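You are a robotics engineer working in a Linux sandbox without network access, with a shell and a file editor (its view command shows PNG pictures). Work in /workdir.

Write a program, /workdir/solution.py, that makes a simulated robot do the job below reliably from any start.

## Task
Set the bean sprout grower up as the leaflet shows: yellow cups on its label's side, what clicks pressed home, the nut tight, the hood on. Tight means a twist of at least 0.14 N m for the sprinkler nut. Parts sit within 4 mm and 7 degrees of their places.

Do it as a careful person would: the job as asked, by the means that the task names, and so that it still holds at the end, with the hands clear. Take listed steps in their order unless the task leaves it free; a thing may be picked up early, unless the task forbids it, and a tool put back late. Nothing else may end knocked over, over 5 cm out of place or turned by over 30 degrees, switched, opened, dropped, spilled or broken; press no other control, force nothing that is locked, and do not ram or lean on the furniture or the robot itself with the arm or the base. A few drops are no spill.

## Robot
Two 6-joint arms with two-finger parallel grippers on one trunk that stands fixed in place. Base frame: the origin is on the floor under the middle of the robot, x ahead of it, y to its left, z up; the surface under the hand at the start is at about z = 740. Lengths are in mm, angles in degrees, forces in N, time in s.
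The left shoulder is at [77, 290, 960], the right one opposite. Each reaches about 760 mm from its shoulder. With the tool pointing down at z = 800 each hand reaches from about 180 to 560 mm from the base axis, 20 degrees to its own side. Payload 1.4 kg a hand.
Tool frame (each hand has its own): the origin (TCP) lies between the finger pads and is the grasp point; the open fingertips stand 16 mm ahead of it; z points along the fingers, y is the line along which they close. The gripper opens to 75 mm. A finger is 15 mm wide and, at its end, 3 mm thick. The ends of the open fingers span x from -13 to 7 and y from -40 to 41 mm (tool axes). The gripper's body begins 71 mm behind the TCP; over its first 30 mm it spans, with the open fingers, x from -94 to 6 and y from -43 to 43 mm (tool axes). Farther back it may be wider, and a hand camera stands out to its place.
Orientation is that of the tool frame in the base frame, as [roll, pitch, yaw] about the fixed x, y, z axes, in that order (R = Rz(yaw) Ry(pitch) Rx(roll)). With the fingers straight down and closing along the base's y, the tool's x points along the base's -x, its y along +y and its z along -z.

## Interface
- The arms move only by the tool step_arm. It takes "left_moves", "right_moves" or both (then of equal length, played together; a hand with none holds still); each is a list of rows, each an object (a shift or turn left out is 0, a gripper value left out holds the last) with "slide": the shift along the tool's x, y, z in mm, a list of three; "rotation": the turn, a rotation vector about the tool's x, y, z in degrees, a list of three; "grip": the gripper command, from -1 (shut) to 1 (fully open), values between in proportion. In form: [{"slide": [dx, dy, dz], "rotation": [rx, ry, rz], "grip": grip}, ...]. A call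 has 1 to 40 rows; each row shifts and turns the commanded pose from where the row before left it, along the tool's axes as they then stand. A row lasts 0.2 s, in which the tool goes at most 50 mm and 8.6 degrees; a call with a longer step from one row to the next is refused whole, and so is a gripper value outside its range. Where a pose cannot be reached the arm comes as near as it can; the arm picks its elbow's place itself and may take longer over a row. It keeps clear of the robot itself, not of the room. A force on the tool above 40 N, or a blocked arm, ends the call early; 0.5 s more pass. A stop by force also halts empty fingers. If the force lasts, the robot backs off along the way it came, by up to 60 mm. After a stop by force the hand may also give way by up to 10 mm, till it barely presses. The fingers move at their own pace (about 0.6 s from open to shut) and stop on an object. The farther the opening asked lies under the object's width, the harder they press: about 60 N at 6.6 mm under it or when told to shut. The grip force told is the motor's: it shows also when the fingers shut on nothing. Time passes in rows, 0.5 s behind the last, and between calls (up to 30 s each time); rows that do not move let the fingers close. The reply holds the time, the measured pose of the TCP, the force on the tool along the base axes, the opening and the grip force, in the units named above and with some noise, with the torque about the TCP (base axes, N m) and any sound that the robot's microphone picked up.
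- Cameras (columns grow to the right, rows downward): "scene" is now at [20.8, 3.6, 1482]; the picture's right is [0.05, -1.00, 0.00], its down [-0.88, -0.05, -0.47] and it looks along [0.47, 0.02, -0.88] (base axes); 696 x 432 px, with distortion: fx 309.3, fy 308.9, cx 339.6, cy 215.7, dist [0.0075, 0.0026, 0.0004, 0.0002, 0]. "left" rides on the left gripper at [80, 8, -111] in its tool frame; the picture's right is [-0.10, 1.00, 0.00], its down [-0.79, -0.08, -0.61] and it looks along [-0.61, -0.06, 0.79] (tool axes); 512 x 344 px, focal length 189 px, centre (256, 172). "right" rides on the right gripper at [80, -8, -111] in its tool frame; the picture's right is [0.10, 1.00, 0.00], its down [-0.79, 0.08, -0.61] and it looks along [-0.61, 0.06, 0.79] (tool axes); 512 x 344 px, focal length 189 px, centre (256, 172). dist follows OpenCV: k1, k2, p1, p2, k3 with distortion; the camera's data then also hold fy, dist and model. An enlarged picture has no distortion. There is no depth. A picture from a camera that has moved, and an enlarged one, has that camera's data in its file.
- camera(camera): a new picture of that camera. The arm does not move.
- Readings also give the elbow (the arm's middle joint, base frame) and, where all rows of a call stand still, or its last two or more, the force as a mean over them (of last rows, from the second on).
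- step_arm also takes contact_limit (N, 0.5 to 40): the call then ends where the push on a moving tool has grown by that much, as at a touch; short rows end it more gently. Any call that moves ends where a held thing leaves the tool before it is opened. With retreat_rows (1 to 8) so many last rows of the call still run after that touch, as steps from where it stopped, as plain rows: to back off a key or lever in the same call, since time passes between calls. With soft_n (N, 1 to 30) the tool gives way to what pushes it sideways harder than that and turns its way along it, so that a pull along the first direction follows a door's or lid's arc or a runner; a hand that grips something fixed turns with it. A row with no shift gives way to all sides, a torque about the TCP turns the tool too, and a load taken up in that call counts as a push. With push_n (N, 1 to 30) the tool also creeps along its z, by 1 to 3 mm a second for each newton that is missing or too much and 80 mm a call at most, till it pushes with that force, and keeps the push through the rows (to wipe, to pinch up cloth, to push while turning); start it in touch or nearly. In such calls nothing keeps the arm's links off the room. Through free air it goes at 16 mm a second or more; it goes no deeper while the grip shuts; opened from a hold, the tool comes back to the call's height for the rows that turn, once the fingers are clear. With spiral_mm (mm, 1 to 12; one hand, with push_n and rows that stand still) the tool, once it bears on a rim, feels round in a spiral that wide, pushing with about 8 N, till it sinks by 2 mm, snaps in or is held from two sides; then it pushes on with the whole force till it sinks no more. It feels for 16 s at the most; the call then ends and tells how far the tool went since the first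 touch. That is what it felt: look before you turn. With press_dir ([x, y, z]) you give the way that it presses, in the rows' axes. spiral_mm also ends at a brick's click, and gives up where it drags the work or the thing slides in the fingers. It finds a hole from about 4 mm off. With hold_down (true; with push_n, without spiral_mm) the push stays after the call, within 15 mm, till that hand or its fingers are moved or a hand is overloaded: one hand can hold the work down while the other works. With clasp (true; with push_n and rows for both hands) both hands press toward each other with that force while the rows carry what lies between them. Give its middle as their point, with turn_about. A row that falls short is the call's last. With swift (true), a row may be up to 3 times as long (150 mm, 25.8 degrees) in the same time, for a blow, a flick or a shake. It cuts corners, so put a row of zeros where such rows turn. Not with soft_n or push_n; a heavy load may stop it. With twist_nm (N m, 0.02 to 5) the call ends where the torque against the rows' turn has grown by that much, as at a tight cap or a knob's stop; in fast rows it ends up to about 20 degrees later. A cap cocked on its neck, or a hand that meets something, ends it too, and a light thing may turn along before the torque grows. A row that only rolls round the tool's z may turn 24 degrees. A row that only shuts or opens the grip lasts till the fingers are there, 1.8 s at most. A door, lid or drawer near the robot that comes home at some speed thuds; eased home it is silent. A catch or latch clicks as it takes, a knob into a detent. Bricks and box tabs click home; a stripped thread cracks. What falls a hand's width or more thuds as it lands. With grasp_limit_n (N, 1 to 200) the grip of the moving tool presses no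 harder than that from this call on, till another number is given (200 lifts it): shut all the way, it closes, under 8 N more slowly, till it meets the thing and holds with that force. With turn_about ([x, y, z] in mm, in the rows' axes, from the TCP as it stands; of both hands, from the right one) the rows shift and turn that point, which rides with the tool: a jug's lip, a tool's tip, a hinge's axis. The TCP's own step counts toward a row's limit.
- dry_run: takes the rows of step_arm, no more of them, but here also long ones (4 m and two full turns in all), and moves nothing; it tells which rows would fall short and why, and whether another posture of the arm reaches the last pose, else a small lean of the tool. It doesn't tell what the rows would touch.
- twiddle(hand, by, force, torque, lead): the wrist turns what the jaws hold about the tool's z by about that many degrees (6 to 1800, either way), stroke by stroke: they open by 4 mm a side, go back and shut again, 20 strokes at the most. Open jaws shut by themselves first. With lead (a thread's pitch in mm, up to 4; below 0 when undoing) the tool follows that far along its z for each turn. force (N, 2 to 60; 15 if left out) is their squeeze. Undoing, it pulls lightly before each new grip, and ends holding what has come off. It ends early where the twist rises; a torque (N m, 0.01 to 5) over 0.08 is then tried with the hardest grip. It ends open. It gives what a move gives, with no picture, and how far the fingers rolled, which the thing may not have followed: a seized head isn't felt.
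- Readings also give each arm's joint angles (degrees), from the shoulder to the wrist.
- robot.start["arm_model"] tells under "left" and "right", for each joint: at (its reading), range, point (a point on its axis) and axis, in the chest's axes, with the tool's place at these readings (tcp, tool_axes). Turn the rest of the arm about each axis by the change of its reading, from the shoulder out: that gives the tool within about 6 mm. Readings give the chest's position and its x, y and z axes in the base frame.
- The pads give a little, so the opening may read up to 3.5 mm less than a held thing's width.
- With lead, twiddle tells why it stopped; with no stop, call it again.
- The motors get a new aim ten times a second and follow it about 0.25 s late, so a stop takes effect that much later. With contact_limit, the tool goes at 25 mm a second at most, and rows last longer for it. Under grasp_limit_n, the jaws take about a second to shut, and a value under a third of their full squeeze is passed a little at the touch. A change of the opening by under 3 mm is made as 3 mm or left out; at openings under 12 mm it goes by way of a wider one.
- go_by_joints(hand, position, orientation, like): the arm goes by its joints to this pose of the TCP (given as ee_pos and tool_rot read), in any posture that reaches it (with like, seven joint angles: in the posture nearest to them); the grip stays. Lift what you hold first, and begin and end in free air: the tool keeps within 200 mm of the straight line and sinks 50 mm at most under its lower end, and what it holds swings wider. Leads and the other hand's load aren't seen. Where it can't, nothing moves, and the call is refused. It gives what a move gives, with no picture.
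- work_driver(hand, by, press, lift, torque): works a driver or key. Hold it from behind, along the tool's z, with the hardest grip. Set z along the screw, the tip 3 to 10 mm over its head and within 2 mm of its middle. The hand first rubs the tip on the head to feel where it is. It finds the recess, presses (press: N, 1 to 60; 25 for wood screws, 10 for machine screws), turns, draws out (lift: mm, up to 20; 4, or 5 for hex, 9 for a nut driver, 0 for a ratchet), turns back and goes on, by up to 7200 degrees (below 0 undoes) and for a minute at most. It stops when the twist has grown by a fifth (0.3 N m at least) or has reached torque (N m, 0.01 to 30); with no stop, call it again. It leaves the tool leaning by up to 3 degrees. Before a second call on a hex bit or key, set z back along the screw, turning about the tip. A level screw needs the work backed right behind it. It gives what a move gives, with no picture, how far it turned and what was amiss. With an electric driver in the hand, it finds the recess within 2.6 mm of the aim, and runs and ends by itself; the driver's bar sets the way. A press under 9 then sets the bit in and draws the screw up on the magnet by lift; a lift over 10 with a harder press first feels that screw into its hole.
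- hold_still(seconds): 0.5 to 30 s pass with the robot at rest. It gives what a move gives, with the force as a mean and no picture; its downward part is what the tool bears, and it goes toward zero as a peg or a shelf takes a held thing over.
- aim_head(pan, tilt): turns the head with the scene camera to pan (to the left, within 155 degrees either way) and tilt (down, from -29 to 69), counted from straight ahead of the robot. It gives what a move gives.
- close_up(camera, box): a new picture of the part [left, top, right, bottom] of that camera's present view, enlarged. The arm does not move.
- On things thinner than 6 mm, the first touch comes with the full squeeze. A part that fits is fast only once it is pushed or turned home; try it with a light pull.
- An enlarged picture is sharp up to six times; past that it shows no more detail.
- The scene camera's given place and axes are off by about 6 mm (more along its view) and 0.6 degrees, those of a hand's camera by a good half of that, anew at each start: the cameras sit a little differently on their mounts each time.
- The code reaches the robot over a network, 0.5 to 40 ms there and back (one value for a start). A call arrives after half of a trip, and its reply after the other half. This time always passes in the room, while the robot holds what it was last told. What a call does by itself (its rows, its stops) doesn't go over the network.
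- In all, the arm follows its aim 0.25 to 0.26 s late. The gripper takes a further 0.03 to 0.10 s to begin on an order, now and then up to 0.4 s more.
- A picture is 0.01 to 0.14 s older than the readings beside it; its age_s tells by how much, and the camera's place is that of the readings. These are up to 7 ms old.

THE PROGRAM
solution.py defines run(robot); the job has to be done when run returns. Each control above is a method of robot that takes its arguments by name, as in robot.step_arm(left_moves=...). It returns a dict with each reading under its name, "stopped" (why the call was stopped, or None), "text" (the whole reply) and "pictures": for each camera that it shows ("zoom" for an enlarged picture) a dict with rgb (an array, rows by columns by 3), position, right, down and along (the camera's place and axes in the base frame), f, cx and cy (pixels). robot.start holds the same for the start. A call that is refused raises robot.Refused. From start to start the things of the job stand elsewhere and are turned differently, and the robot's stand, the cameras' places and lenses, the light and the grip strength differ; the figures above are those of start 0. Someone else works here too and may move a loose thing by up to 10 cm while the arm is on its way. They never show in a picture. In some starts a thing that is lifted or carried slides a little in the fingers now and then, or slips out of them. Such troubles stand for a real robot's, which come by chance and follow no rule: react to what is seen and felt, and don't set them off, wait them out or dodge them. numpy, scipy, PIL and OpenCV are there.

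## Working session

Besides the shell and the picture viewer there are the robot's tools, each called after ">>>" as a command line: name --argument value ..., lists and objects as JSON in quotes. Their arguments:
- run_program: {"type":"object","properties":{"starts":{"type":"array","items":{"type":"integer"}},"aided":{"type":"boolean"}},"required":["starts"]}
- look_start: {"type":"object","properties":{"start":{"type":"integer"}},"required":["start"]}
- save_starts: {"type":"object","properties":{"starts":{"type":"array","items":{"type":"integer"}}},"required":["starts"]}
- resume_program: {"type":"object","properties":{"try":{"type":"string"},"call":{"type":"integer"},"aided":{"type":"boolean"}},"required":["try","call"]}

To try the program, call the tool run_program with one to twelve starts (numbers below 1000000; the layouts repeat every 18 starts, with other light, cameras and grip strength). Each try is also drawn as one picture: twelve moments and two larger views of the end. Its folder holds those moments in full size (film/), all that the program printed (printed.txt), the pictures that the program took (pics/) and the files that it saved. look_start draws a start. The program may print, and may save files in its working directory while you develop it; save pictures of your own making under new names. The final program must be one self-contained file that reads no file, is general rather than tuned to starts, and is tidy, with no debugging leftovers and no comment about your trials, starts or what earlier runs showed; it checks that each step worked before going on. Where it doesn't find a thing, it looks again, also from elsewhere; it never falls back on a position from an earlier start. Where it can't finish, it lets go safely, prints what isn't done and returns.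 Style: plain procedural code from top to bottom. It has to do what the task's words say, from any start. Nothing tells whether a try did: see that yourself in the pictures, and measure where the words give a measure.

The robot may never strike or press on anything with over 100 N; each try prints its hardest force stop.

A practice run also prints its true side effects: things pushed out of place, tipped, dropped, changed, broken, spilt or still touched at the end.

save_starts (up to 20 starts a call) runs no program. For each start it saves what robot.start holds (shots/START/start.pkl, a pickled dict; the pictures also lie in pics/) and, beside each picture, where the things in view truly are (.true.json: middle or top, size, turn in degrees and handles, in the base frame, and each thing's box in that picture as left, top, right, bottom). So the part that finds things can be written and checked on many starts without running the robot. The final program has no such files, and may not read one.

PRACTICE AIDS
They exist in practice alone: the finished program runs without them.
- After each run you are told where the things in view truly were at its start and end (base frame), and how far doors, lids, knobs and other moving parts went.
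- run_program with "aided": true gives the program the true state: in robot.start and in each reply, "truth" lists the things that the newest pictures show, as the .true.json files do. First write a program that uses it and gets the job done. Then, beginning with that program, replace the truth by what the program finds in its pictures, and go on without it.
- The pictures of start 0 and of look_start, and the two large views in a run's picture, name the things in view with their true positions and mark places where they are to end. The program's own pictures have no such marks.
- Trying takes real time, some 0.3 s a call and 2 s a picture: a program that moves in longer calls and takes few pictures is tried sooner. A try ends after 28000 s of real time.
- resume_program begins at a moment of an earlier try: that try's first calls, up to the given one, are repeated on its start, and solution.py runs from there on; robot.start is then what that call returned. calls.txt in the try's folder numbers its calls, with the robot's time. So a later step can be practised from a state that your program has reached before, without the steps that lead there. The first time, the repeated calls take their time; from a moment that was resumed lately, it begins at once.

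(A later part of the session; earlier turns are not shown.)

```bash
cd /workdir && cat src/1_kin.py src/2_vis.py
```

```text
import re

import cv2
import numpy as np
from scipy.optimize import linear_sum_assignment
from scipy.spatial.transform import Rotation

# ---------------------------------------------------------------- poses (mm, degrees)

def turn(axis, deg):
    """Rotation matrices about x, y or z (axis 0, 1, 2), for one angle or an array of them."""
    a = np.radians(np.asarray(deg, float))
    R = np.zeros(a.shape + (3, 3))
    i, j = (axis + 1) % 3, (axis + 2) % 3
    R[..., axis, axis] = 1
    R[..., i, i] = R[..., j, j] = np.cos(a)
    R[..., j, i] = np.sin(a)
    R[..., i, j] = -np.sin(a)
    return R


def frame(p=(0, 0, 0), R=np.eye(3)):
    p, R = np.asarray(p, float), np.asarray(R, float)
    T = np.zeros(np.broadcast_shapes(p.shape[:-1], R.shape[:-2]) + (4, 4))
    T[..., :3, :3], T[..., :3, 3], T[..., 3, 3] = R, p, 1
    return T


def inv(T):
    return np.linalg.inv(T)


def apply(T, points):
    return np.asarray(points, float) @ T[:3, :3].T + T[:3, 3]


def unit(v):
    v = np.asarray(v, float)
    return v / np.maximum(np.linalg.norm(v, axis=-1, keepdims=True), 1e-12)


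def rotvec(R):
    return Rotation.from_matrix(R).as_rotvec(degrees=True)


def rotmat(w):
    return Rotation.from_rotvec(np.array(w, float), degrees=True).as_matrix()


def shifted(T, d):
    return frame(T[..., :3, 3] + d, T[..., :3, :3])


def between(A, B, shares):
    """Poses on the straight way from A to B."""
    s = np.asarray(shares, float)[:, None]
    w = rotvec(A[:3, :3].T @ B[:3, :3])
    return frame(A[:3, 3] + s * (B[:3, 3] - A[:3, 3]), A[:3, :3] @ rotmat(s * w))


def tool_pose(p, yaw, lean):
    """Fingers down and closing level; lean > 0 tips them away from the hand's camera."""
    return frame(p, turn(2, yaw) @ turn(1, 180 - np.asarray(lean, float)))


# ---------------------------------------------------------------- the arms' kinematics

SIDE = {'left': 1, 'right': -1}
UPPER_ARM, FOREARM, WRIST_DROP = 264.0, np.array([245.0, 0, 60.0]), 74.0
WRIST_TO_TCP = np.array([43.8, 0, 166.25])
JOINT_LOW = np.array([-140, -88, 2, -88, -88, -118.0])
JOINT_HIGH = np.array([140, 118, 175, 88, 88, 118.0])


def shoulder(hand):
    return np.array([60.2, 0.1 + 300 * SIDE[hand], 960.0])


def chain(hand, q):
    """The tool's pose, and a point on and the direction of each joint's axis."""
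    q = np.asarray(q, float)
    R1 = turn(2, q[..., 0])
    R4 = R1 @ turn(1, q[..., 1] + q[..., 2] + q[..., 3] - 180)
    R5 = R4 @ turn(0, q[..., 4])
    R = R5 @ turn(2, q[..., 5]) @ turn(1, 180)
    p2 = shoulder(hand) + 20 * R1[..., 0]
    p3 = p2 + UPPER_ARM * (R1 @ turn(1, q[..., 1]))[..., 2]
    p4 = p3 + R1 @ turn(1, q[..., 1] + q[..., 2] - 90) @ FOREARM
    p5 = p4 - WRIST_DROP * R4[..., 2]
    points = np.stack([shoulder(hand) + 0 * p2, p2, p3, p4, p5, p5], -2)
    axes = np.stack([R1[..., 2], R1[..., 1], R1[..., 1], R1[..., 1], R4[..., 0], R5[..., 2]], -2)
    return frame(p5 + R @ WRIST_TO_TCP, R), points, axes


def forward(hand, q):
    return chain(hand, q)[0]


def jacobian(hand, q, point):
    """Motion of a point that rides with the tool (mm) and the tool's turn (rad), per radian of each joint."""
    _, points, axes = chain(hand, q)
    return np.vstack([np.cross(axes, point - points).T, axes.T])


def inverse(hand, T):
    """Joint angles for tool poses, and how much farther the arm could stretch (below 0: out of reach)."""
    R = T[..., :3, :3] @ turn(1, 180)
    w = T[..., :3, 3] - T[..., :3, :3] @ WRIST_TO_TCP - shoulder(hand)
    q1 = np.degrees(np.arctan2(w[..., 1], w[..., 0]))
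    R = turn(2, -q1) @ R
    pitch = np.arctan2(R[..., 0, 2], R[..., 2, 2])
    q5 = np.degrees(np.arcsin(np.clip(-R[..., 1, 2], -1, 1)))
    q6 = np.degrees(np.arctan2(R[..., 1, 0], R[..., 1, 1]))
    out = np.hypot(w[..., 0], w[..., 1]) - 20 + WRIST_DROP * np.sin(pitch)
    up = w[..., 2] + WRIST_DROP * np.cos(pitch)
    fore, span = np.linalg.norm(FOREARM), np.hypot(out, up)
    bend = np.arccos(np.clip((span ** 2 - UPPER_ARM ** 2 - fore ** 2) / (2 * UPPER_ARM * fore), -1, 1))
    q2 = np.degrees(np.arctan2(out, up) - np.arctan2(fore * np.sin(bend), UPPER_ARM + fore * np.cos(bend)))
    q3 = np.degrees(bend + np.arctan2(FOREARM[2], FOREARM[0]))
    return np.stack([q1, q2, q3, np.degrees(pitch) + 180 - q2 - q3, q5, q6], -1), UPPER_ARM + fore - span

# ---------------------------------------------------------------- shapes and their edges

def loft(rings, smooth=False):
    """The skin over closed rings of points: its triangles, and its edges with the normals on both sides."""
    A = np.asarray(rings, float)
    B = np.roll(A, -1, 1)
    normal = unit(np.cross(B[1:] - A[:-1], A[1:] - B[:-1]))
    around = np.stack([A[1:-1], B[1:-1], normal[:-1], normal[1:]], 2).reshape(-1, 4, 3)
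    along = np.stack([A[:-1], A[1:], np.roll(normal, 1, 1), normal], 2).reshape(-1, 4, 3)
    edges = np.concatenate([around, along])
    cosine = (edges[:, 2] * edges[:, 3]).sum(1)
    faces = np.concatenate([np.stack(t, 2).reshape(-1, 3, 3) for t in ((A[:-1], B[:-1], B[1:]), (A[:-1], B[1:], A[1:]))])
    faces = faces[np.linalg.norm(np.cross(faces[:, 1] - faces[:, 0], faces[:, 2] - faces[:, 0]), axis=1) > 1e-6]
    keep = cosine < 0.9999
    return dict(faces=faces, edges=edges[keep], sharp=(cosine[keep] < 0.87) & (not smooth))


def ring(r, z, sides=32, at=(0, 0), phase=0):
    a = np.radians(phase + np.arange(sides) * 360 / sides)
    return np.c_[at[0] + r * np.cos(a), at[1] + r * np.sin(a), np.full(sides, z)]


def oblong(x, y, z, at=(0, 0), per_side=1):
    corners = np.array([[x, y, 0], [-x, y, 0], [-x, -y, 0], [x, -y, 0], [x, y, 0]]) + [at[0], at[1], z]
    return np.concatenate([np.linspace(a, b, per_side, endpoint=False) for a, b in zip(corners, corners[1:])])


def rounded(x, y, r, z):
    corners = ((1, 1), (-1, 1), (-1, -1), (1, -1))
    return np.concatenate([ring(r, z, 16, (a * (x - r), b * (y - r)), 90 * k)[:5] for k, (a, b) in enumerate(corners)])


def lathe(profile, smooth=False, **how):
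    return loft([ring(r, z, **how) for r, z in profile], smooth)


def square(profile, at=(0, 0)):
    return loft([oblong(r, r, z, at) for r, z in profile])


def block(x, y, low, high, at=(0, 0)):
    return loft([oblong(0, 0, low, at), oblong(x, y, low, at), oblong(x, y, high, at), oblong(0, 0, high, at)])


def join(*shapes):
    return {key: np.concatenate([s[key] for s in shapes]) for key in ('faces', 'edges', 'sharp')}


def moved(shape, T):
    edges = shape['edges'] @ T[:3, :3].T
    edges[:, :2] += T[:3, 3]
    return dict(faces=apply(T, shape['faces']), edges=edges, sharp=shape['sharp'])


# ---------------------------------------------------------------- fitting shapes to pictures

def make_view(picture, pose=None):
    """A picture with its camera's pose (as told, unless a better one is given)."""
    rgb = picture['rgb']
    if pose is None:
        axes = np.array([picture[k] for k in ('right', 'down', 'along')]).T
        pose = frame(picture['position'], Rotation.from_matrix(axes).as_matrix())
    tone = cv2.GaussianBlur(rgb.astype(np.float32) + 24, (0, 0), 0.8)
    return dict(rgb=rgb, tone=tone, pose=pose, f=picture['f'], size=np.array(rgb.shape[1::-1]),
                centre=np.array([picture['cx'], picture['cy']]) - 0.5)


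def pixels(view, points):
    """Where points, given in the camera's frame, show."""
    return view['centre'] + view['f'] * points[..., :2] / np.maximum(points[..., 2:], 1.0)


def hidden(points, faces, slack=0.6):
    """Which points lie behind the triangles (all in the camera's frame)."""
    a, b, c = faces[:, 0], faces[:, 1], faces[:, 2]
    normal = np.cross(b - a, c - a)
    offset = (normal * a).sum(1)
    rays, corners = (p[..., :2] / np.maximum(p[..., 2:], 1.0) for p in (points, faces))
    aside = (corners.min(1) > rays.max(0, initial=-9)) | (corners.max(1) < rays.min(0, initial=9))
    a, b, c, normal, offset = (v[(offset < 0) & ~aside.any(1)] for v in (a, b, c, normal, offset))
    inside = np.ones((len(points), len(a)), bool)
    for u, v in ((a, b), (b, c), (c, a)):
        inside &= points @ np.cross(u, v).T <= 0
    behind = (points @ normal.T - offset) / np.linalg.norm(normal, axis=1) < -0.05
    reach = 1 - slack / np.linalg.norm(points, axis=1, keepdims=True)
    return (inside & behind & (reach * (points @ normal.T) < offset)).any(1)


def edge_points(view, shape, T, blockers=None, count=400, margin=-3):
    """Points on the edges that the camera sees, and the edges' directions, in the shape's frame."""
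    C = inv(view['pose']) @ T
    edges = shape['edges']
    to_eye = inv(C)[:3, 3] - (edges[:, 0] + edges[:, 1]) / 2
    front = (edges[:, 2:] * to_eye[:, None]).sum(2) > 0
    index = np.flatnonzero((front[:, 0] != front[:, 1]) | (shape['sharp'] & front.any(1)))
    length = np.linalg.norm(edges[index, 1] - edges[index, 0], axis=1) / np.linalg.norm(to_eye[index], axis=1)
    ends = np.cumsum(length)
    at = (np.arange(4 * count) + 0.5) * ends[-1] / (4 * count)
    k = np.searchsorted(ends, at)
    index, share = index[k], 1 - (ends[k] - at) / length[k]
    step = edges[index, 1] - edges[index, 0]
    points = edges[index, 0] + share[:, None] * step
    seen = apply(C, points)
    uv = pixels(view, seen)
    keep = np.flatnonzero((seen[:, 2] > 15) & (uv > -margin).all(1) & (uv < view['size'] + margin).all(1))
    faces = apply(C, shape['faces'])
    if blockers is not None:
        faces = np.concatenate([faces, apply(inv(view['pose']), blockers)])
    shown = []
    for some in (keep[0::4], keep[2::4], keep[1::2]):
        if len(shown) < 0.6 * count:
            shown += list(some[~hidden(seen[some], faces)])
    keep = np.array(shown, int)
    return points[keep], unit(step[keep])


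def edge_normals(view, seen, directions):
    uv = pixels(view, seen)
    tangent = unit(pixels(view, seen + 0.1 * directions) - uv)
    return uv, np.c_[-tangent[:, 1], tangent[:, 0]]


def find_edges(view, uv, normal, span):
    """For each point, the offset (pixels) of the likeliest edge along its normal, and that edge's weight."""
    steps = np.arange(-span - 2, span + 3)
    tangent = np.c_[normal[:, 1], -normal[:, 0]]
    profile = 0
    for side in (-2, 0, 2):
        at = (uv + side * tangent)[:, None] + steps[:, None] * normal[:, None]
        profile = profile + cv2.remap(view['tone'], at.astype(np.float32), None, cv2.INTER_LINEAR,
                                      borderMode=cv2.BORDER_REPLICATE) / 3
    rise = profile[:, 2:] - profile[:, :-2]
    contrast = np.linalg.norm(rise / profile[:, 1:-1], axis=2)[:, 1:-1]
    slope = np.linalg.norm(rise, axis=2)
    before, here, after = slope[:, :-2], slope[:, 1:-1], slope[:, 2:]
    offset = steps[2:-2] + np.clip(0.5 * (after - before) / np.maximum(2 * here - before - after, 1e-6), -0.5, 0.5)
    weight = np.where((here >= before) & (here >= after), contrast ** 2 / (contrast ** 2 + 0.07 ** 2), 0)
    if span <= 4:
        # an edge in the picture belongs to the nearest of the shape's edges that run side by side
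        apart = uv - uv[:, None]
        across, lengthwise = (apart * normal[:, None]).sum(2), (apart * tangent[:, None]).sum(2)
        beside = (np.abs(normal @ normal.T) > 0.97) & (np.abs(lengthwise) < 12)
        beside &= np.abs(across) > 1.2 + 0.1 * np.abs(lengthwise)
        low = np.where(beside & (across < 0), across, -99).max(1, keepdims=True)
        high = np.where(beside & (across > 0), across, 99).min(1, keepdims=True)
        weight = weight * (offset > low / 2) * (offset < high / 2)
    best = (weight * np.exp(-(offset / span) ** 2)).argmax(1)[:, None]
    return np.take_along_axis(offset, best, 1)[:, 0], np.take_along_axis(weight, best, 1)[:, 0]


def refine(views, shape, T, doubt, blockers=None, spans=(10, 7, 5, 3, 2, 2), prior=None, count=400):
    """Pull the pose T onto the edges in the views. doubt: its spread along and about its own axes.

    Gives the pose, the share of the edges that were found, and the pose's information matrix."""
    prior = T if prior is None else prior
    stiff = np.diag(1 / np.asarray(doubt, float) ** 2)
    for n, span in enumerate(spans):
        if n % 2 == 0:
            samples = [edge_points(v, shape, T, blockers, count) for v in views]
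        rows, offsets, weights = [], [], []
        for view, (points, directions) in zip(views, samples):
            if len(points) < 5:
                continue
            C = inv(view['pose']) @ T
            seen = apply(C, points)
            uv, normal = edge_normals(view, seen, directions @ C[:3, :3].T)
            offset, weight = find_edges(view, uv, normal, span)
            pull = view['f'] / seen[:, 2:] * np.c_[normal, -(normal * seen[:, :2]).sum(1) / seen[:, 2]] @ C[:3, :3]
            rows.append(np.c_[pull, np.radians(np.cross(points, pull))])
            offsets.append(offset)
            weights.append(weight)
        if not rows:
            return T, 0.0, stiff
        J, offset, weight = np.concatenate(rows), np.concatenate(offsets), np.concatenate(weights)
        D = inv(T) @ prior
        back = np.r_[D[:3, 3], rotvec(D[:3, :3])]
        step = np.zeros(6)
        for width in (0.7 * span, 0.4 * span, 0.3 * span):
            w = 0.3 * weight / (1 + ((offset - J @ step) / width) ** 2) ** 2
            info = J.T @ (w[:, None] * J)
            step = np.linalg.solve(info + stiff, J.T @ (w * offset) + stiff @ back)
        T = T @ frame(step[:3], rotmat(step[3:]))
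    return T, float(np.mean(weight * np.exp(-((offset - J @ step) / 1.2) ** 2))), info


def weakest_support(view, shape, T, blockers):
    """The share of a shape's edges that is found, among those that run in the least supported direction."""
    points, directions = edge_points(view, shape, T, blockers, 300)
    if len(points) < 5:
        return 0.0
    C = inv(view['pose']) @ T
    uv, normal = edge_normals(view, apply(C, points), directions @ C[:3, :3].T)
    offset, weight = find_edges(view, uv, normal, 2)
    facing = (normal @ ring(1, 0, 16)[:8, :2].T) ** 4
    return ((weight * np.exp(-(offset / 1.5) ** 2)) @ facing / (facing.sum(0) + 1)).min()


def edge_maps(view, blur):
    """Per direction, how near each pixel is to an edge of that direction."""
    if ('maps', blur) not in view:
        gx, gy = (cv2.Sobel(np.log(view['tone']), cv2.CV_32F, d, 1 - d) / 4 for d in (1, 0))
        xx, yy, xy = (gx * gx).sum(2), (gy * gy).sum(2), (gx * gy).sum(2)
        power = xx + yy
        angle = np.arctan2(2 * xy, xx - yy)
        strength = power / (power + 0.09 ** 2) * np.hypot(2 * xy, xx - yy) / (power + 1e-9)
        maps = []
        for k in range(12):
            m = (strength * np.maximum(np.cos(angle - k * np.pi / 6), 0) ** 4).astype(np.float32)
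            m = cv2.dilate(m, np.ones((blur, blur), np.uint8))
            m = cv2.GaussianBlur(m, (0, 0), 0.5 * blur) - 0.7 * cv2.blur(m, (8 * blur + 1, 8 * blur + 1))
            maps.append(np.pad(m, 1, constant_values=0.1))
        view['maps', blur] = np.array(maps)
    return view['maps', blur]


def slide(view, shape, T, reach, blur=4, blockers=None, count=120):
    """Slide the shape across the line of sight, by up to reach mm, to where its edges fit best."""
    C = inv(view['pose']) @ T
    scale = view['f'] / max(C[2, 3], 40.0)
    radius = min(reach * scale, 260)
    points, directions = edge_points(view, shape, T, blockers, count, margin=0.3 * radius)
    if len(points) < 5:
        return T, 0.0
    seen = apply(C, points)
    uv, normal = edge_normals(view, seen, directions @ C[:3, :3].T)
    kind = np.round(np.arctan2(normal[:, 1], normal[:, 0]) * 12 / np.pi).astype(int) % 12
    line = np.arange(-(radius // blur), radius // blur + 1) * blur
    shifts = np.stack(np.meshgrid(line, line), -1).reshape(-1, 2)
    shifts = shifts[np.linalg.norm(shifts, axis=1) <= radius]
    depth = np.median(seen[:, 2])
    at = np.clip(uv + shifts[:, None] * (depth / seen[:, 2:]) + 1.5, 0, view['size'] + 1).astype(int)
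    score = edge_maps(view, blur)[kind, at[..., 1], at[..., 0]].mean(1)
    best = score.argmax()
    return shifted(T, view['pose'][:3, :2] @ shifts[best] * depth / view['f']), float(score[best])


def fits(view, shape, guesses, reach, doubt, blockers=None, keep=3, blur=4):
    """The fits that start from the likeliest of the guesses."""
    found = sorted((slide(view, shape, T, reach, blur, blockers) for T in guesses), key=lambda r: -r[1])
    return [refine([view], shape, T, doubt, blockers, (2 * blur, 2 * blur, 6, 4, 3, 3, 2, 2), count=250) for T, _ in found[:keep]]


def locate(view, shape, guesses, reach, doubt, blockers=None, keep=3, blur=4):
    """The best of these fits and of the one from the first guess as it stands."""
    unmoved = refine([view], shape, guesses[0], doubt, blockers, (8, 6, 4, 3, 3, 2, 2), count=250)
    return max(fits(view, shape, guesses, reach, doubt, blockers, keep, blur) + [unmoved], key=lambda r: r[1])
```

```bash
cd /workdir && cat src/3_parts.py src/4_arm.py
```

```text
# ---------------------------------------------------------------- the parts (origin: middle of the underside)

CORNERS = [(1, 1), (1, -1), (-1, 1), (-1, -1)]
QUARTERS = [frame(R=turn(2, a)) for a in (0, 90, 180, 270)]
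BAR = np.array([(5.8, 4), (4.75, 5), (-4.75, 5), (-5.8, 4), (-5.8, -4), (-4.75, -5), (4.75, -5), (5.8, -4)])
SPOKE = loft([np.c_[np.full(8, x), size * BAR + [0, 5]] for x, size in ((11.5, 1), (44, 1), (45, 0.8), (45, 0))], True)
SHAPES = {
    'robot': block(163, 443, 700, 860),
    'board': block(169, 408.4, -9.5, 0),
    'basket': loft([rounded(142 - inset, 106 - inset, 25 - inset, z) for inset, z in ((20, 0), (0, 0), (0, 80), (3, 80), (3, 3))]),
    'leaflet': block(1, 208, 0, 312),
    'tank': join(square([(0, 0), (92, 0), (92, 37), (85, 37), (85, 48.3), (83.4, 51), (82, 51), (82, 6), (0, 6)]),
                 square([(25, 6), (23.6, 6), (23.6, 13), (21.4, 13), (21.4, 6), (20, 6)]),
                 lathe([(0, 6), (5, 6), (5, 13.7), (3.6, 16.1), (0, 16.1)], at=(0, -48), sides=20),
                 *[block(6, 6, 6, 39.5, (76 * a, 76 * b)) for a, b in CORNERS]),
    'cap': lathe([(4, 8), (5.5, 8), (5.5, 0), (11, 0), (11, 17), (8, 20), (0, 20)]),
    'pump': join(square([(0, 0), (18, 0), (20, 2), (20, 20), (9, 20)]),
                 lathe([(14, 20), (13.1, 20), (13.1, 30), (8.7, 30), (8.7, 18), (0, 18)])),
    'deck': join(square([(78, 0), (79.5, 0), (79.5, 4.5), (78, 4.5)]),
                 lathe([(16, 4.5), (15, 4.5), (15, 30), (8.5, 30), (8.5, 0)]),
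                 *[loft([oblong(39.75, 39.75, 0, (39.75 * a, 39.75 * b), 8), ring(26.1, 0, 32, (40 * a, 40 * b), 45),
                         ring(26.1, 4.5, 32, (40 * a, 40 * b), 45), oblong(39.75, 39.75, 4.5, (39.75 * a, 39.75 * b), 8)])
                   for a, b in CORNERS]),
    'riser': lathe([(0, 0), (8, 0), (8, 82), (3.7, 82), (3.7, 105.8), (2.7, 106.8), (0, 106.8)], sides=24),
    'holder': lathe([(0, 0), (16.1, 0), (16.1, 20), (8.8, 20), (8.8, 0)]),
    'cup': lathe([(0, 0), (23, 0), (25, 11.4), (29.3, 11.4), (29.3, 15.5), (27.3, 15.5), (27.3, 55), (24.1, 55),
                  (24.1, 20), (0, 20)]),
    'weight': join(lathe([(0, 0), (23, 0), (23, 2.5), (0, 2.5)]),
                   lathe([(0, 2.5), (7.1, 2.5), (7.1, 12.6), (9.1, 18.3), (9.1, 27), (5, 30.4), (0, 31)], True, sides=20)),
    'cross': join(lathe([(4.5, 4), (4.5, 0), (13.1, 0), (13.1, 10), (4.5, 10), (4.5, 4)]), *[moved(SPOKE, T) for T in QUARTERS]),
    'nut': join(lathe([(0, 3.8), (15.1, 3.8), (15.1, 14.8), (5, 14.8)], sides=10), lathe([(0, 0), (8.8, 0), (8.8, 3.8)], sides=20),
                lathe([(5.3, 14.81), (4.3, 14.81), (4.3, 13.8)], sides=20)),
    'hood': join(square([(83, 99.8), (90.5, 99.8), (90.5, 104.8), (81.9, 104.8), (81.9, 99.8), (83, 99.8)]),
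                 square([(88, 0), (90.5, 0), (90.5, 11.8), (86.7, 11.8), (86.7, 0), (88, 0)]),
                 lathe([(0, 105), (12.2, 105), (12.2, 115.5), (14, 119.2), (14, 126.5), (7, 128.4), (0, 129)], True)),
}

# Solids to keep clear of: x, y, bottom, top, half length, half width, corner radius, wall (99: filled)
SOLIDS = {
    'robot': [(0, 0, 0, 860, 163, 445, 0, 999)] + [(60, y, 860, 1015, 61, 61, 61, 99) for y in (300, -300)],
    'table': [(0, 0, -60, 0, 900, 900, 0, 999)],
    'board': [(0, 0, -30, 0, 170, 410, 0, 999)],
    'basket': [(0, 0, 0, 82, 143, 107, 24, 999)],
    'leaflet': [(20, 0, 0, 312, 22, 210, 0, 99)],
    'peg': [(0, 0, 0, 20, 4.5, 4.5, 4.5, 99)],
    'tank': [(0, 0, 0, 37, 92, 92, 0, 10), (0, 0, 0, 51, 85, 85, 0, 3), (0, 0, 0, 6, 92, 92, 0, 99),
             (0, 0, 0, 13, 23.6, 23.6, 0, 2.2)],
    'cap': [(0, 0, 0, 20, 11, 11, 11, 99)],
    'pump': [(0, 0, 0, 20, 20, 20, 0, 99), (0, 0, 20, 30, 13.1, 13.1, 13.1, 99)],
    'deck': [(0, 0, 0, 4.5, 79.5, 79.5, 0, 99), (0, 0, 0, 30, 15, 15, 15, 99)],
    'riser': [(0, 0, 0, 82, 8, 8, 8, 99), (0, 0, 82, 107, 4, 4, 4, 99)],
    'holder': [(0, 0, 0, 20, 16, 16, 16, 99)],
    'cup': [(0, 0, 0, 55, 27.3, 27.3, 27.3, 3.2), (0, 0, 0, 33, 27.3, 27.3, 27.3, 99)],
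    'weight': [(0, 0, 0, 3, 23, 23, 23, 99), (0, 0, 0, 31, 9.1, 9.1, 9.1, 99)],
    'cross': [(0, 0, 0, 10, 45, 5.6, 0, 99), (0, 0, 0, 10, 5.6, 45, 0, 99), (0, 0, 0, 10, 13.2, 13.2, 13.2, 99)],
    'nut': [(0, 0, 0, 15, 14.3, 14.3, 14.3, 99)],
    'hood': [(0, 0, 0, 105, 90.5, 90.5, 0, 99), (0, 0, 105, 129, 13.9, 13.9, 13.9, 99)],
}

# width: between the pads; tips: height of the fingertips on the part; waist: height of the pads to turn it over;
# out: from the part's axis to the pads; facets: the turn from one grip to the next; squeeze: N; free: lift that frees it;
# repeat: turn that leaves it the same; entry: how far above its seat it starts to engage; play: how far off it may come down;
# weight: N
PARTS = {
    'cap': dict(width=22, tips=4, waist=10, out=0, facets=5, squeeze=30, free=10, repeat=5, entry=9.3, play=0.8, weight=0),
    'pump': dict(width=26.2, tips=21, waist=27, out=0, facets=5, squeeze=50, free=10, repeat=90, entry=6.2, play=1.0, weight=0),
    'deck': dict(width=30, tips=9, waist=19, out=0, facets=5, squeeze=50, free=12, repeat=90, entry=11.5, play=1.0, weight=0),
    'riser': dict(width=16, tips=55, waist=55, out=0, facets=5, squeeze=50, free=28, repeat=5, entry=44, play=0.5, weight=0),
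    'cup': dict(width=54.6, tips=33, waist=38, out=0, facets=5, squeeze=20, free=10, repeat=5, entry=11.4, play=1.2, weight=0),
    'weight': dict(width=18.2, tips=13, waist=22, out=0, facets=5, squeeze=30, free=10, repeat=5, entry=13.5, play=0.8, weight=0),
    'cross': dict(width=11.2, tips=-1, waist=6, out=28, facets=90, squeeze=50, free=15, repeat=90, entry=25, play=0.5, weight=0),
    'nut': dict(width=28.5, tips=3, waist=8.5, out=0, facets=36, squeeze=9, free=10, repeat=1, entry=7, play=0.5, weight=0),
    'hood': dict(width=28, tips=112, waist=122, out=0, facets=5, squeeze=60, free=10, repeat=90, entry=14, play=1.0, weight=2.7),
}
CLICKING = ('cap', 'pump', 'riser')

# The fingers' sections: z, far x, outer and inner face (from the pad), near x
FINGER = np.array([(-58, -94, 30, 5, 6), (-45, -65, 20.4, 4, 6), (-30, -45, 14.1, 2, 6), (-15, -28, 7.7, 0.35, 6),
                   (-4.2, -22, 5.5, 0.45, 6), (3, -16, 4.3, 0.25, 6), (11.1, -9, 2.9, 0.35, 6), (16, -7, 2.95, 0.8, 4.2)])


def fingers(width, grow=0.0):
    rings = np.array([[[near + grow, outer + grow, z], [far - grow, inner + 0.5 + grow, z], [far - grow, inner - grow, z],
                       [near - 0.5 + grow, inner - grow, z]] for z, far, outer, inner, near in FINGER[int(grow == 0):]])
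    rings = rings + [0, width / 2, grow]
    rings = np.concatenate([rings, np.tile(rings[-1].mean(0), (1, 4, 1))])
    return join(loft(rings, True), loft(rings[:, ::-1] * [1, -1, 1], True))


def hand_balls(hand, width):
    """Balls (x, y, z, radius) that fill the fingers, the gripper, its camera and the wrist."""
    balls = [(-44, 0, -135, 32), (-44, 0, -166, 55), (-44, 0, -240, 50), (90, 9 * SIDE[hand], -121, 17)]
    balls += [(x, 6 * SIDE[hand], -122, 9) for x in (10, 25, 40, 55, 70)]
    balls += [(x, y, -86, 18) for x in (-80, -56, -32, -8) for y in (-29, 0, 29)]
    for z in (14.2, 9, 3, -4, -12, -22, -33, -45, -58):
        far, outer, near = (np.interp(z, FINGER[:, 0], FINGER[:, k]) for k in (1, 2, 4))
        r = outer / 2 + 0.3
        for x in np.linspace(far + r, near - r, 3 if z > 0 else 4):
            balls += [(x, side * (width / 2 + r), z, r) for side in (1, -1)]
    return np.array(balls)


def part_balls(kind):
    """Small balls on the rims of a part."""
    rims = [oblong(a - 2, b - 2, z, (x, y), 1 + int(max(a, b) / 14)) if corner == 0 else ring(a - 2, z, 8, (x, y))
            for x, y, low, high, a, b, corner, _ in SOLIDS[kind] for z in np.linspace(low + 2, high - 2, 2 + int((high - low) / 40))]
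    return np.pad(np.concatenate(rims), ((0, 0), (0, 1)), constant_values=2)


def gaps(poses, balls, things):
    """For each pose of the balls, the least distance to each of the things."""
    points = poses[:, None, :3, 3] + balls[:, :3] @ poses[:, :3, :3].transpose(0, 2, 1)
    least = np.full((len(poses), len(things)), 99.0)
    for k, thing in enumerate(things):
        p = apply(inv(thing['pose']), points)
        for x, y, low, high, a, b, corner, wall in thing['solids']:
            u, v = np.abs(p[..., 0] - x) - a + corner, np.abs(p[..., 1] - y) - b + corner
            side = np.hypot(np.maximum(u, 0), np.maximum(v, 0)) + np.minimum(np.maximum(u, v), 0) - corner
            side, up = np.maximum(side, -side - wall), np.maximum(p[..., 2] - high, low - p[..., 2])
            gap = np.hypot(np.maximum(side, 0), np.maximum(up, 0)) + np.minimum(np.maximum(side, up), 0)
            least[:, k] = np.minimum(least[:, k], (gap - balls[:, 3]).min(1))
    return least

# ---------------------------------------------------------------- moving the soft arms

ARMS, THINGS, SCENE, HEARD = {}, {}, {}, []
STIFFNESS = np.array([80, 80, 80, 10, 10, 10.0])     # N m per radian
MOST_SAG = np.array([0.3, 1.2, 1.2, 1.2, 0.6, 0.5])     # degrees
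UP = np.array([0, 0, 1.0])
PADS = np.array([0, 0, 9.0])                            # the middle of the finger pads in the tool's frame


class Trouble(Exception):
    """A step did not go as it should."""


def told_pose(reply, hand):
    return frame(reply[hand + '_ee_pos'], Rotation.from_euler('xyz', reply[hand + '_tool_rot'], degrees=True).as_matrix())


def new_arm(robot, hand):
    """q: joints as read; aim: as ordered; sag and band: middle and half width of the lag that friction leaves;
    bias: what the readings of the joints and the arm's place are off by, and spread its covariance;
    astray: the robot may be aiming elsewhere than ordered."""
    T, view = told_pose(robot.start, hand), make_view(robot.start['pictures'][hand])
    q, mount = inverse(hand, T)[0], inv(T) @ view['pose']
    return dict(robot=robot, hand=hand, q=q, aim=q, width=robot.start[hand + '_width'], held=None, grip=None,
                ready=False, astray=True, shut=False, tried=[],
                sag=np.array([0, -0.2, -0.1, 0, 0, 0]), band=np.array([0.2, 1.3, 0.62, 0.75, 0.55, 0.6]),
                bias=np.zeros(9), spread=np.diag(np.square([1.2, 1.2, 1.2, 2.2, 2.2, 3.5, 6, 6, 4])),
                told_mount=mount, mount=mount, mount_score=0.5, lens=view)


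def tool(arm, q=None):
    """Where the tool truly is, at the present or other joint readings."""
    return shifted(forward(arm['hand'], (arm['q'] if q is None else q) + arm['bias'][:6]), arm['bias'][6:])


def joints(arm, T):
    """The joint readings that bring the tool to these poses or next to them, and the room that is left
    (degrees to a joint's limit; 2 mm of stretch count as one)."""
    q, stretch = inverse(arm['hand'], shifted(T, -arm['bias'][6:]))
    q = q - arm['bias'][:6]
    room = np.minimum(np.minimum(q - JOINT_LOW, JOINT_HIGH - q).min(-1), stretch / 2 - 4)
    return np.clip(q + np.maximum(24 - q[..., 2:3], 0) * [0, -0.5, 1, -0.5, 0, 0], JOINT_LOW, JOINT_HIGH), room


def rates(arm, point, q=None):
    """How a point that rides with the tool moves (mm) and the tool turns (degrees), per degree of each joint."""
    J = jacobian(arm['hand'], (arm['q'] if q is None else q) + arm['bias'][:6], point - arm['bias'][6:])
    return np.vstack([np.radians(J[:3]), J[3:]])


def wind_up(arm, q, point, force):
    """How far the joints' aim has to lead them to put an upward force on a point that rides with the tool."""
    return np.degrees(np.degrees(rates(arm, point, q)[2]) * force / 1000 / STIFFNESS)


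def lag(arm, q, push=0):
    """The middle of the joints' lag behind their aim, while the hand bears its load and pushes down."""
    weight = 0 if arm['held'] is None else PARTS[arm['held']['kind']]['weight']
    return arm['sag'] + wind_up(arm, q, apply(tool(arm, q), PADS), weight - push)


def listen(reply):
    HEARD.extend(re.findall('pop|snap|click', str(reply.get('heard'))))
    return reply


def order(arm, control, **arguments):
    try:
        reply = getattr(arm['robot'], control)(**arguments)
    except arm['robot'].Refused as refusal:
        arm['astray'] = True
        raise Trouble('%s was refused: %s' % (control, refusal))
    for each in ARMS.values():
        each['q'] = inverse(each['hand'], told_pose(reply, each['hand']))[0]
        each['width'] = reply[each['hand'] + '_width']
        each['astray'] |= control == 'go_by_joints' or bool(reply['stopped'])       # these reset both arms' aims
    listen(reply)
    log_reply(arm, control, reply)  #D
    return reply


def relax(arm):
    """Set the arm's aim to where it is. Close to its own body the robot refuses that, and the arm stays astray."""
    arm['aim'] = arm['q'] + lag(arm, arm['q'])
    T = forward(arm['hand'], arm['aim'])
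    try:
        order(arm, 'go_by_joints', hand=arm['hand'], position=T[:3, 3].tolist(),
              orientation=Rotation.from_matrix(T[:3, :3]).as_euler('xyz', degrees=True).tolist())
        arm['astray'] = False
    except Trouble as trouble:
        print('The %s arm stays astray: %s' % (arm['hand'], trouble))


def send(arm, aims, width=None, pressing=False, **how):
    """Order the joints through these aims, and the fingers to a width. When pressing, a stop is no trouble; its reason is given."""
    rows, pose = [], forward(arm['hand'], arm['aim'])
    for aim in aims:
        step = inv(pose) @ forward(arm['hand'], aim)
        elbow_pace = np.clip((min(aim[2], arm['aim'][2]) - 15) / 6.5, 1.5, 12)      # a stretched arm swings when hurried
        count = 1 + int(max(np.linalg.norm(step[:3, 3]) / 44, np.linalg.norm(rotvec(step[:3, :3])) / 7.6,
                            abs(aim[2] - arm['aim'][2]) / elbow_pace))
        for T in forward(arm['hand'], np.linspace(arm['aim'], aim, count + 1)[1:]):
            step, pose = (inv(pose) @ T).round(9), T
            rows.append(dict(slide=step[:3, 3].tolist(), rotation=rotvec(step[:3, :3]).tolist()))
        arm['aim'] = aim
    if width is not None:
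        rows[0]['grip'], arm['shut'] = float(np.clip(width / 37.5 - 1, -1, 1)), width == 0
    # the robot's guard cuts short, without a word, an order that comes too near its body
    arm['astray'] |= gaps(forward(arm['hand'], aims), hand_balls(arm['hand'], arm['width']), named('robot')).min() < 4
    for k in range(0, len(rows), 40):
        reply = order(arm, 'step_arm', **{arm['hand'] + '_moves': rows[k:k + 40]}, **how)
        if reply['stopped']:
            relax(arm)
            if pressing:
                return reply['stopped']
            raise Trouble('the %s arm was stopped: %s' % (arm['hand'], reply['stopped']))
    if not pressing and (np.abs(arm['q'] - arm['aim']) > [5, 5, 5, 9, 9, 9]).any():
        relax(arm)
        raise Trouble('the %s arm fell short' % arm['hand'])
    return ''


def clicked():
    """Whether the last sound was that of a part going home."""
    return HEARD[-1:] in (['snap'], ['click'])


def popped():
    """Whether the last sound was that of a part coming out."""
    return HEARD[-1:] == ['pop']


def listen_anew():
    if clicked():
        HEARD.clear()


def learn_lag(arm, way):
    miss = np.clip(arm['aim'] - arm['q'] - lag(arm, arm['q']) - way * arm['band'], -1.5, 1.5) * np.abs(way) * (not arm['astray'])
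    log_lag(arm, way)  #D
    arm['sag'] = np.clip(arm['sag'] + miss * np.where(np.abs(miss) > 0.35, 0.7, 0.35), -MOST_SAG, MOST_SAG)
    arm['band'] = np.maximum(arm['band'] + 0.1 * np.clip(miss, -0.3, 0.3) * way, 0.1)


def glide(arm, path, rest=2, free=True, push=0, **how):
    """Take the joints along a path, each ordered ahead by its lag. free: nothing is touched at the end."""
    q, ahead, aims, run = arm['q'], arm['aim'] - arm['q'], [], np.zeros(6)
    for goal in path:
        way = np.sign(goal - q) * (np.abs(goal - q) > 0.02)
        ahead = np.where(way != 0, lag(arm, goal, push) + way * arm['band'], ahead)
        run = np.where(way * run < 0, 0, run) + goal - q
        aims.append(goal + ahead)
        q = goal
    stop = send(arm, aims + aims[-1:] * rest, **how)
    if free:
        learn_lag(arm, np.sign(run) * (np.abs(run) > 0.6))
    return stop


def straight(arm, T, stride=12, **how):
    """Move the tool along a straight line, stride mm a row."""
    here = tool(arm)
    step = inv(here) @ T
    count = 1 + int(max(np.linalg.norm(step[:3, 3]) / stride, np.linalg.norm(rotvec(step[:3, :3])) / 5))
    path, room = joints(arm, between(here, T, np.arange(1, count + 1) / count))
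    if room.min() < -10:
        raise Trouble('out of the %s arm\'s reach' % arm['hand'])
    glide(arm, path, **how)


def settle(arm, T, tolerance=1.5):
    """Move the tool to a pose, and again where the pads come to rest too far off it."""
    for _ in range(4):
        straight(arm, T, 6)
        miss = apply(inv(T) @ tool(arm), PADS) - PADS
        note('miss', miss)  #D
        if np.abs(miss).max() < tolerance:
            return


def nudge(arm, step):
    """Turn some joints by a little while the others rest; a very small turn gets a run-up, to slide and not stick."""
    way, before, middle = np.sign(step), arm['q'], arm['q'] + lag(arm, arm['q'])
    small = way * (np.abs(step) < 0.45)
    run_up = [middle - small * (arm['band'] + 0.5)] * 2 if small.any() else []
    send(arm, run_up + [middle + step + way * arm['band']] * 4)
    learn_lag(arm, np.where(way != 0, way, np.sign(arm['q'] - before) * (np.abs(arm['q'] - before) > 0.3)))


def press(arm, force):
    """Push straight down through the pads; a force of 0 takes the push off and leaves the load to what it stands on."""
    wind = wind_up(arm, arm['q'], apply(tool(arm), PADS), -force)
    aim = arm['q'] + arm['sag'] + wind + np.clip(4 * wind, -arm['band'], arm['band'])
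    send(arm, list(np.linspace(arm['aim'], aim, 4)[1:]) + [aim], pressing=True)


def feel_in(arm):
    """Feel round in a spiral until the held part sinks, and push it on."""
    down = -tool(arm)[2, :3]
    order(arm, 'step_arm', **{arm['hand'] + '_moves': [{}] * 5}, push_n=12, spiral_mm=4, press_dir=down.tolist())
    relax(arm)


def set_fingers(arm, width, squeeze=200):
    send(arm, [arm['aim']], width, grasp_limit_n=squeeze)


# ---------------------------------------------------------------- finding a way

def in_the_way(arm, *leave_out):
    return [t for t in THINGS.values() if t['kind'] != 'robot' and not any(t is other for other in (arm['held'], *leave_out))]


def clearance(arm, poses, balls, things):
    """For each pose the gaps to the things and, last, to the robot's body as its guard reckons it from the readings."""
    as_read = forward(arm['hand'], joints(arm, poses)[0])
    return np.c_[gaps(poses, balls, things), gaps(as_read, balls, named('robot')) - 6]


def load_balls(arm):
    balls = hand_balls(arm['hand'], arm['width'])
    if arm['held'] is None:
        return balls
    load = part_balls(arm['held']['kind'])
    return np.vstack([balls, np.c_[apply(inv(arm['grip']), load[:, :3]), load[:, 3]]])


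def backed_off(arm, T):
    """Joint angles for the pose itself, for poses above it, nearer the shoulder or back along the fingers,
    and with the shoulder raised."""
    inward = np.r_[unit(shoulder(arm['hand'])[:2] - T[:2, 3]), 0]
    shifts = [up * UP + back * inward for up in (0, 35, 70, 110, 150, 200) for back in (0, 50, 120, -50)]
    q, room = joints(arm, shifted(T, np.array(shifts + [-back * T[:3, 2] for back in (50, 100)])))
    return np.vstack([q[:1], q[1:][room[1:] > 2], q[0] - np.outer([6, 11, 17], np.eye(6)[1])])


def spaced(arm, corners, stride):
    """Joint angles along the corners, the tool at most stride mm and a few degrees from one to the next."""
    poses, path = tool(arm, np.array(corners)), []
    for a, b, A, B in zip(corners, corners[1:], poses, poses[1:]):
        count = max(np.linalg.norm(B[:3, 3] - A[:3, 3]) / stride, np.linalg.norm(rotvec(A[:3, :3].T @ B[:3, :3])) / 7,
                    np.abs(b - a).max() / 9)
        path += list(np.linspace(a, b, int(np.ceil(count)) + 1)[1:])
    return np.array([corners[0]] + path)


def travel(arm, T, width=None, margin=22):
    """Take the tool to a pose by the shortest of some ways that keep clear of everything."""
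    goal, room = joints(arm, T)
    if room < -10:
        raise Trouble('out of the %s arm\'s reach' % arm['hand'])
    if arm['astray']:
        relax(arm)
    balls, things = load_balls(arm), in_the_way(arm)
    if width is not None:
        balls = np.vstack([balls, hand_balls(arm['hand'], width)])
    ends = np.array([tool(arm), T])
    end_gaps = clearance(arm, ends, balls, things)

    def shortfall(a, b):
        poses = tool(arm, spaced(arm, [a, b], 16))
        away = np.linalg.norm(poses[:, None, :3, 3] - ends[:, :3, 3], axis=2)
        wanted = np.minimum((end_gaps + 0.3 * away[..., None] - 2).min(1), margin)
        return max(0, (wanted - clearance(arm, poses, balls, things)).max())

    outs, ins = backed_off(arm, ends[0]), backed_off(arm, T)
    out_points, in_points = tool(arm, outs)[:, :3, 3], tool(arm, ins)[:, :3, 3]
    length = (np.linalg.norm(out_points - ends[0, :3, 3], axis=1)[:, None] + np.linalg.norm(in_points - T[:3, 3], axis=1)
              + np.linalg.norm(out_points[:, None] - in_points, axis=2))
    lack = np.maximum.outer([shortfall(arm['q'], q) for q in outs], [shortfall(q, goal) for q in ins])
    best, best_cost = None, np.inf
    for k in np.argsort(length + 60 * lack, axis=None):
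        i, j = np.unravel_index(k, length.shape)
        if length[i, j] + 60 * lack[i, j] >= best_cost:
            break
        lack[i, j] = max(lack[i, j], shortfall(outs[i], ins[j]))
        if length[i, j] + 60 * lack[i, j] < best_cost:
            best, best_cost = (i, j), length[i, j] + 60 * lack[i, j]
    note('travel', arm['hand'], T[:3, 3], 'len %.0f lack %.1f' % (length[best], lack[best]))  #D
    if lack[best] > margin - 6:
        raise Trouble('no free way for the %s arm' % arm['hand'])
    path = spaced(arm, [arm['q'], outs[best[0]], ins[best[1]], goal], 40 if arm['held'] is None else 28)
    arm['sag'] = arm['sag'] / 2
    glide(arm, [*path[1:-1], *(goal + share * (path[-2:][0] - goal) for share in (0.4, 0.12, 0))], width=width, free=False)
    if arm['astray']:
        relax(arm)


def park(arm):
    T = tool_pose([230, 480 * SIDE[arm['hand']], 1020], 0, 0)
    if np.linalg.norm(tool(arm)[:3, 3] - T[:3, 3]) > 40:
        travel(arm, T)


def park_others(arm):
    for other in ARMS.values():
        if other is not arm:
            park(other)
```

```bash
cd /workdir && cat src/5_look.py
```

```text
# ---------------------------------------------------------------- looking with the hand cameras

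def close_up(robot, camera, lens, pose, points, margin):
    """An enlarged picture that holds the points with margin mm around them."""
    seen = apply(inv(pose), points)
    seen[:, 2] = np.maximum(seen[:, 2], 30)
    uv, pad, size = pixels(lens, seen), margin * lens['f'] / seen[:, 2:], lens['size']
    low, high = np.clip((uv - pad).min(0), 0, size), np.clip((uv + pad).max(0), 0, size)
    half = size / 2 * max(((high - low) / size).max(), 1 / 6)
    middle = np.clip((low + high) / 2, half, size - half)
    box = np.r_[middle - half, middle + half].round().astype(int).tolist()
    return listen(robot.close_up(camera=camera, box=box))['pictures']['zoom']


def hand_view(arm, points, margin):
    picture = close_up(arm['robot'], arm['hand'], arm['lens'], tool(arm) @ arm['mount'], points, margin)
    view = make_view(picture)
    arm['q'] = inverse(arm['hand'], view['pose'] @ inv(arm['told_mount']))[0]
    view['pose'] = tool(arm) @ arm['mount']
    return view


def scene_view(points, margin):
    return make_view(close_up(SCENE['robot'], 'scene', SCENE['lens'], SCENE['pose'], points, margin), SCENE['pose'])


def outline(thing):
    return apply(thing['pose'], part_balls(thing['kind'])[:, :3])


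def faces_of(things):
    return np.concatenate([np.zeros((0, 3, 3))] + [apply(t['pose'], SHAPES[t['kind']]['faces']) for t in things
                                                   if t['kind'] in SHAPES and t['kind'] != 'board'])


def hand_faces(arm):
    return apply(tool(arm), join(fingers(arm['width'], 0.8), block(50, 52, -101, -58, (-42, 0)))['faces'])


def screens(arm, *wanted):
    """The faces that may hide the wanted things from the hand's camera."""
    if arm['held'] is not None:
        arm['held']['pose'] = tool(arm) @ inv(arm['grip'])
    others = [t for t in THINGS.values() if not any(t is w for w in wanted)
              and (t['kind'] == 'robot' or np.linalg.norm(t['pose'][:3, 3] - tool(arm)[:3, 3]) < 300)]
    return np.concatenate([hand_faces(arm), faces_of(others)])


def find_mount(arm):
    """Learn from the open fingers where the camera truly sits on the hand."""
    view = hand_view(arm, apply(tool(arm), [[0, -38, 16], [0, 38, 16], [0, 0, -25]]), 10)
    guesses = [tool(arm) @ frame(depth * unit(arm['mount'][:3, 3])) for depth in range(-16, 17, 2)]
    T, score, _ = locate(view, fingers(arm['width']), guesses, 13, [3, 3, 3, 0.25, 0.25, 0.25], keep=len(guesses))
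    show('mount', view, [(fingers(arm['width']), T)], None, score, (inv(tool(arm)) @ T)[:3, 3])  #D
    if score > arm['mount_score']:
        arm['mount'], arm['mount_score'] = inv(T) @ view['pose'], score


def bias_rates(arm, T):
    """How a pose seen by the hand's camera changes with the arm's bias, along and about its own axes."""
    H = np.c_[rates(arm, T[:3, 3]), np.eye(6)[:, :3]]
    return np.vstack([T[:3, :3].T @ H[:3], T[:3, :3].T @ H[3:]])


def sight(arm, view, shape, expected, doubt, blockers, least=0.35, gate=np.inf):
    """Find a shape in the hand's view near its expected pose, and learn the arm's bias from where it shows."""
    doubt = np.asarray(doubt, float)
    spread = arm['spread'] + np.diag(np.square([0.15, 0.2, 0.2, 0.3, 0.3, 0.3, 0.3, 0.3, 0.3]))
    H = bias_rates(arm, expected)
    scatter = H @ spread @ H.T + np.diag(doubt ** 2)
    size = np.sqrt(np.diag(scatter))
    draws = np.random.default_rng(0).multivariate_normal(np.zeros(6), scatter, int(np.clip(4 * size.max() ** 2, 6, 40)))
    guesses = [expected] + [expected @ frame(d[:3], rotmat(d[3:])) for d in draws]
    T, score, info = locate(view, shape, guesses, 6 + 2.5 * size[:3].max(), 1.5 * size, blockers, 2 + len(draws) // 8, 5)
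    show('sight', view, [(shape, T)], blockers, score, (inv(expected) @ T)[:3, 3], rotvec((inv(expected) @ T)[:3, :3]), size)  #D
    if score < least:
        return None
    miss = inv(expected) @ T
    noise = np.linalg.inv(info + 1e-4 * np.eye(6)) + np.diag(np.square([0.5, 0.5, 0.5, 0.2, 0.2, 0.2]))
    miss, trust = np.r_[miss[:3, 3], rotvec(miss[:3, :3])], np.linalg.inv(scatter + noise)
    note('chi %.1f' % (miss @ trust @ miss))  #D
    if miss @ trust @ miss > gate:
        return None
    gain = spread @ H.T @ trust
    arm['bias'] = arm['bias'] - gain @ miss
    arm['spread'] = spread - gain @ H @ spread
    seen, view['pose'] = inv(view['pose']) @ T, tool(arm) @ arm['mount']
    return view['pose'] @ seen


def fitted():
    """The tank, and then all that sits in it."""
    return sorted((t for t in THINGS.values() if t['fitted']), key=lambda t: t['kind'] != 'tank')


def shape_of(group):
    """Things as one shape, in the frame of the first."""
    return join(*[moved(SHAPES[t['kind']], inv(group[0]['pose']) @ t['pose']) for t in group])


def move_along(group, T):
    """Give the first of some things a new pose; the others go with it."""
    shift = T @ inv(group[0]['pose'])
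    for thing in group:
        thing['pose'] = shift @ thing['pose']


def sight_grower(arm, around, margin=25):
    """Find the tank with all that is in it."""
    for doubt in ([1, 1, 1, 0.2, 0.2, 0.5], [10, 10, 4, 2, 2, 5]):
        view = hand_view(arm, around, margin)
        T = sight(arm, view, shape_of(fitted()), SCENE['tank'], doubt, screens(arm, *fitted()))
        if T is not None:
            move_along(fitted(), T)
            return view
    raise Trouble('the %s hand does not see the tank' % arm['hand'])


def heading(T):
    return np.degrees(np.arctan2(T[1, 0], T[0, 0]))


def check_load(arm):
    """See how the held part sits in the fingers; where it is not as it was, seek it more widely."""
    thing, pads = arm['held'], frame([0, 0, 9])
    shape = moved(SHAPES[thing['kind']], inv(pads) @ inv(arm['grip']))
    axis, best = arm['grip'][2, :3], (None, 0)
    for doubt, count in ((1, 5), (4, 40)):
        arm['held']['pose'] = tool(arm) @ inv(arm['grip'])
        view, blockers = hand_view(arm, outline(thing), 4 + 4 * doubt), screens(arm, thing)
        draws = np.random.default_rng(0).normal(size=(count, 3)) * doubt * [1.5, 1.5, 0.5]
        guesses = [tool(arm) @ pads @ frame([0, 0, c], turn(1, a) @ rotmat(b * axis)) for a, b, c in [(0, 0, 0), *draws]]
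        F, score, info = locate(view, shape, guesses, 4 * doubt, np.array([1, 0.5, 1, 0.7, 2, 1.5]) * doubt, blockers, 2 + doubt)
        slide = inv(tool(arm) @ pads) @ F
        show('load', view, [(shape, F)], blockers, score, slide[:3, 3], rotvec(slide[:3, :3]), np.sqrt(np.diag(np.linalg.inv(info + 1e-2 * np.eye(6)))), arm['width'], DEV['reply'][arm['hand'] + '_finger_force'])  #D
        if score > best[1] + 0.03:
            best = slide, score
        if score > 0.55:
            break
    if best[1] < 0.3:
        raise Trouble('the %s is not seen in the fingers' % thing['name'])
    arm['grip'] = arm['grip'] @ pads @ inv(best[0]) @ inv(pads)
    thing['pose'] = tool(arm) @ inv(arm['grip'])
    return view
```

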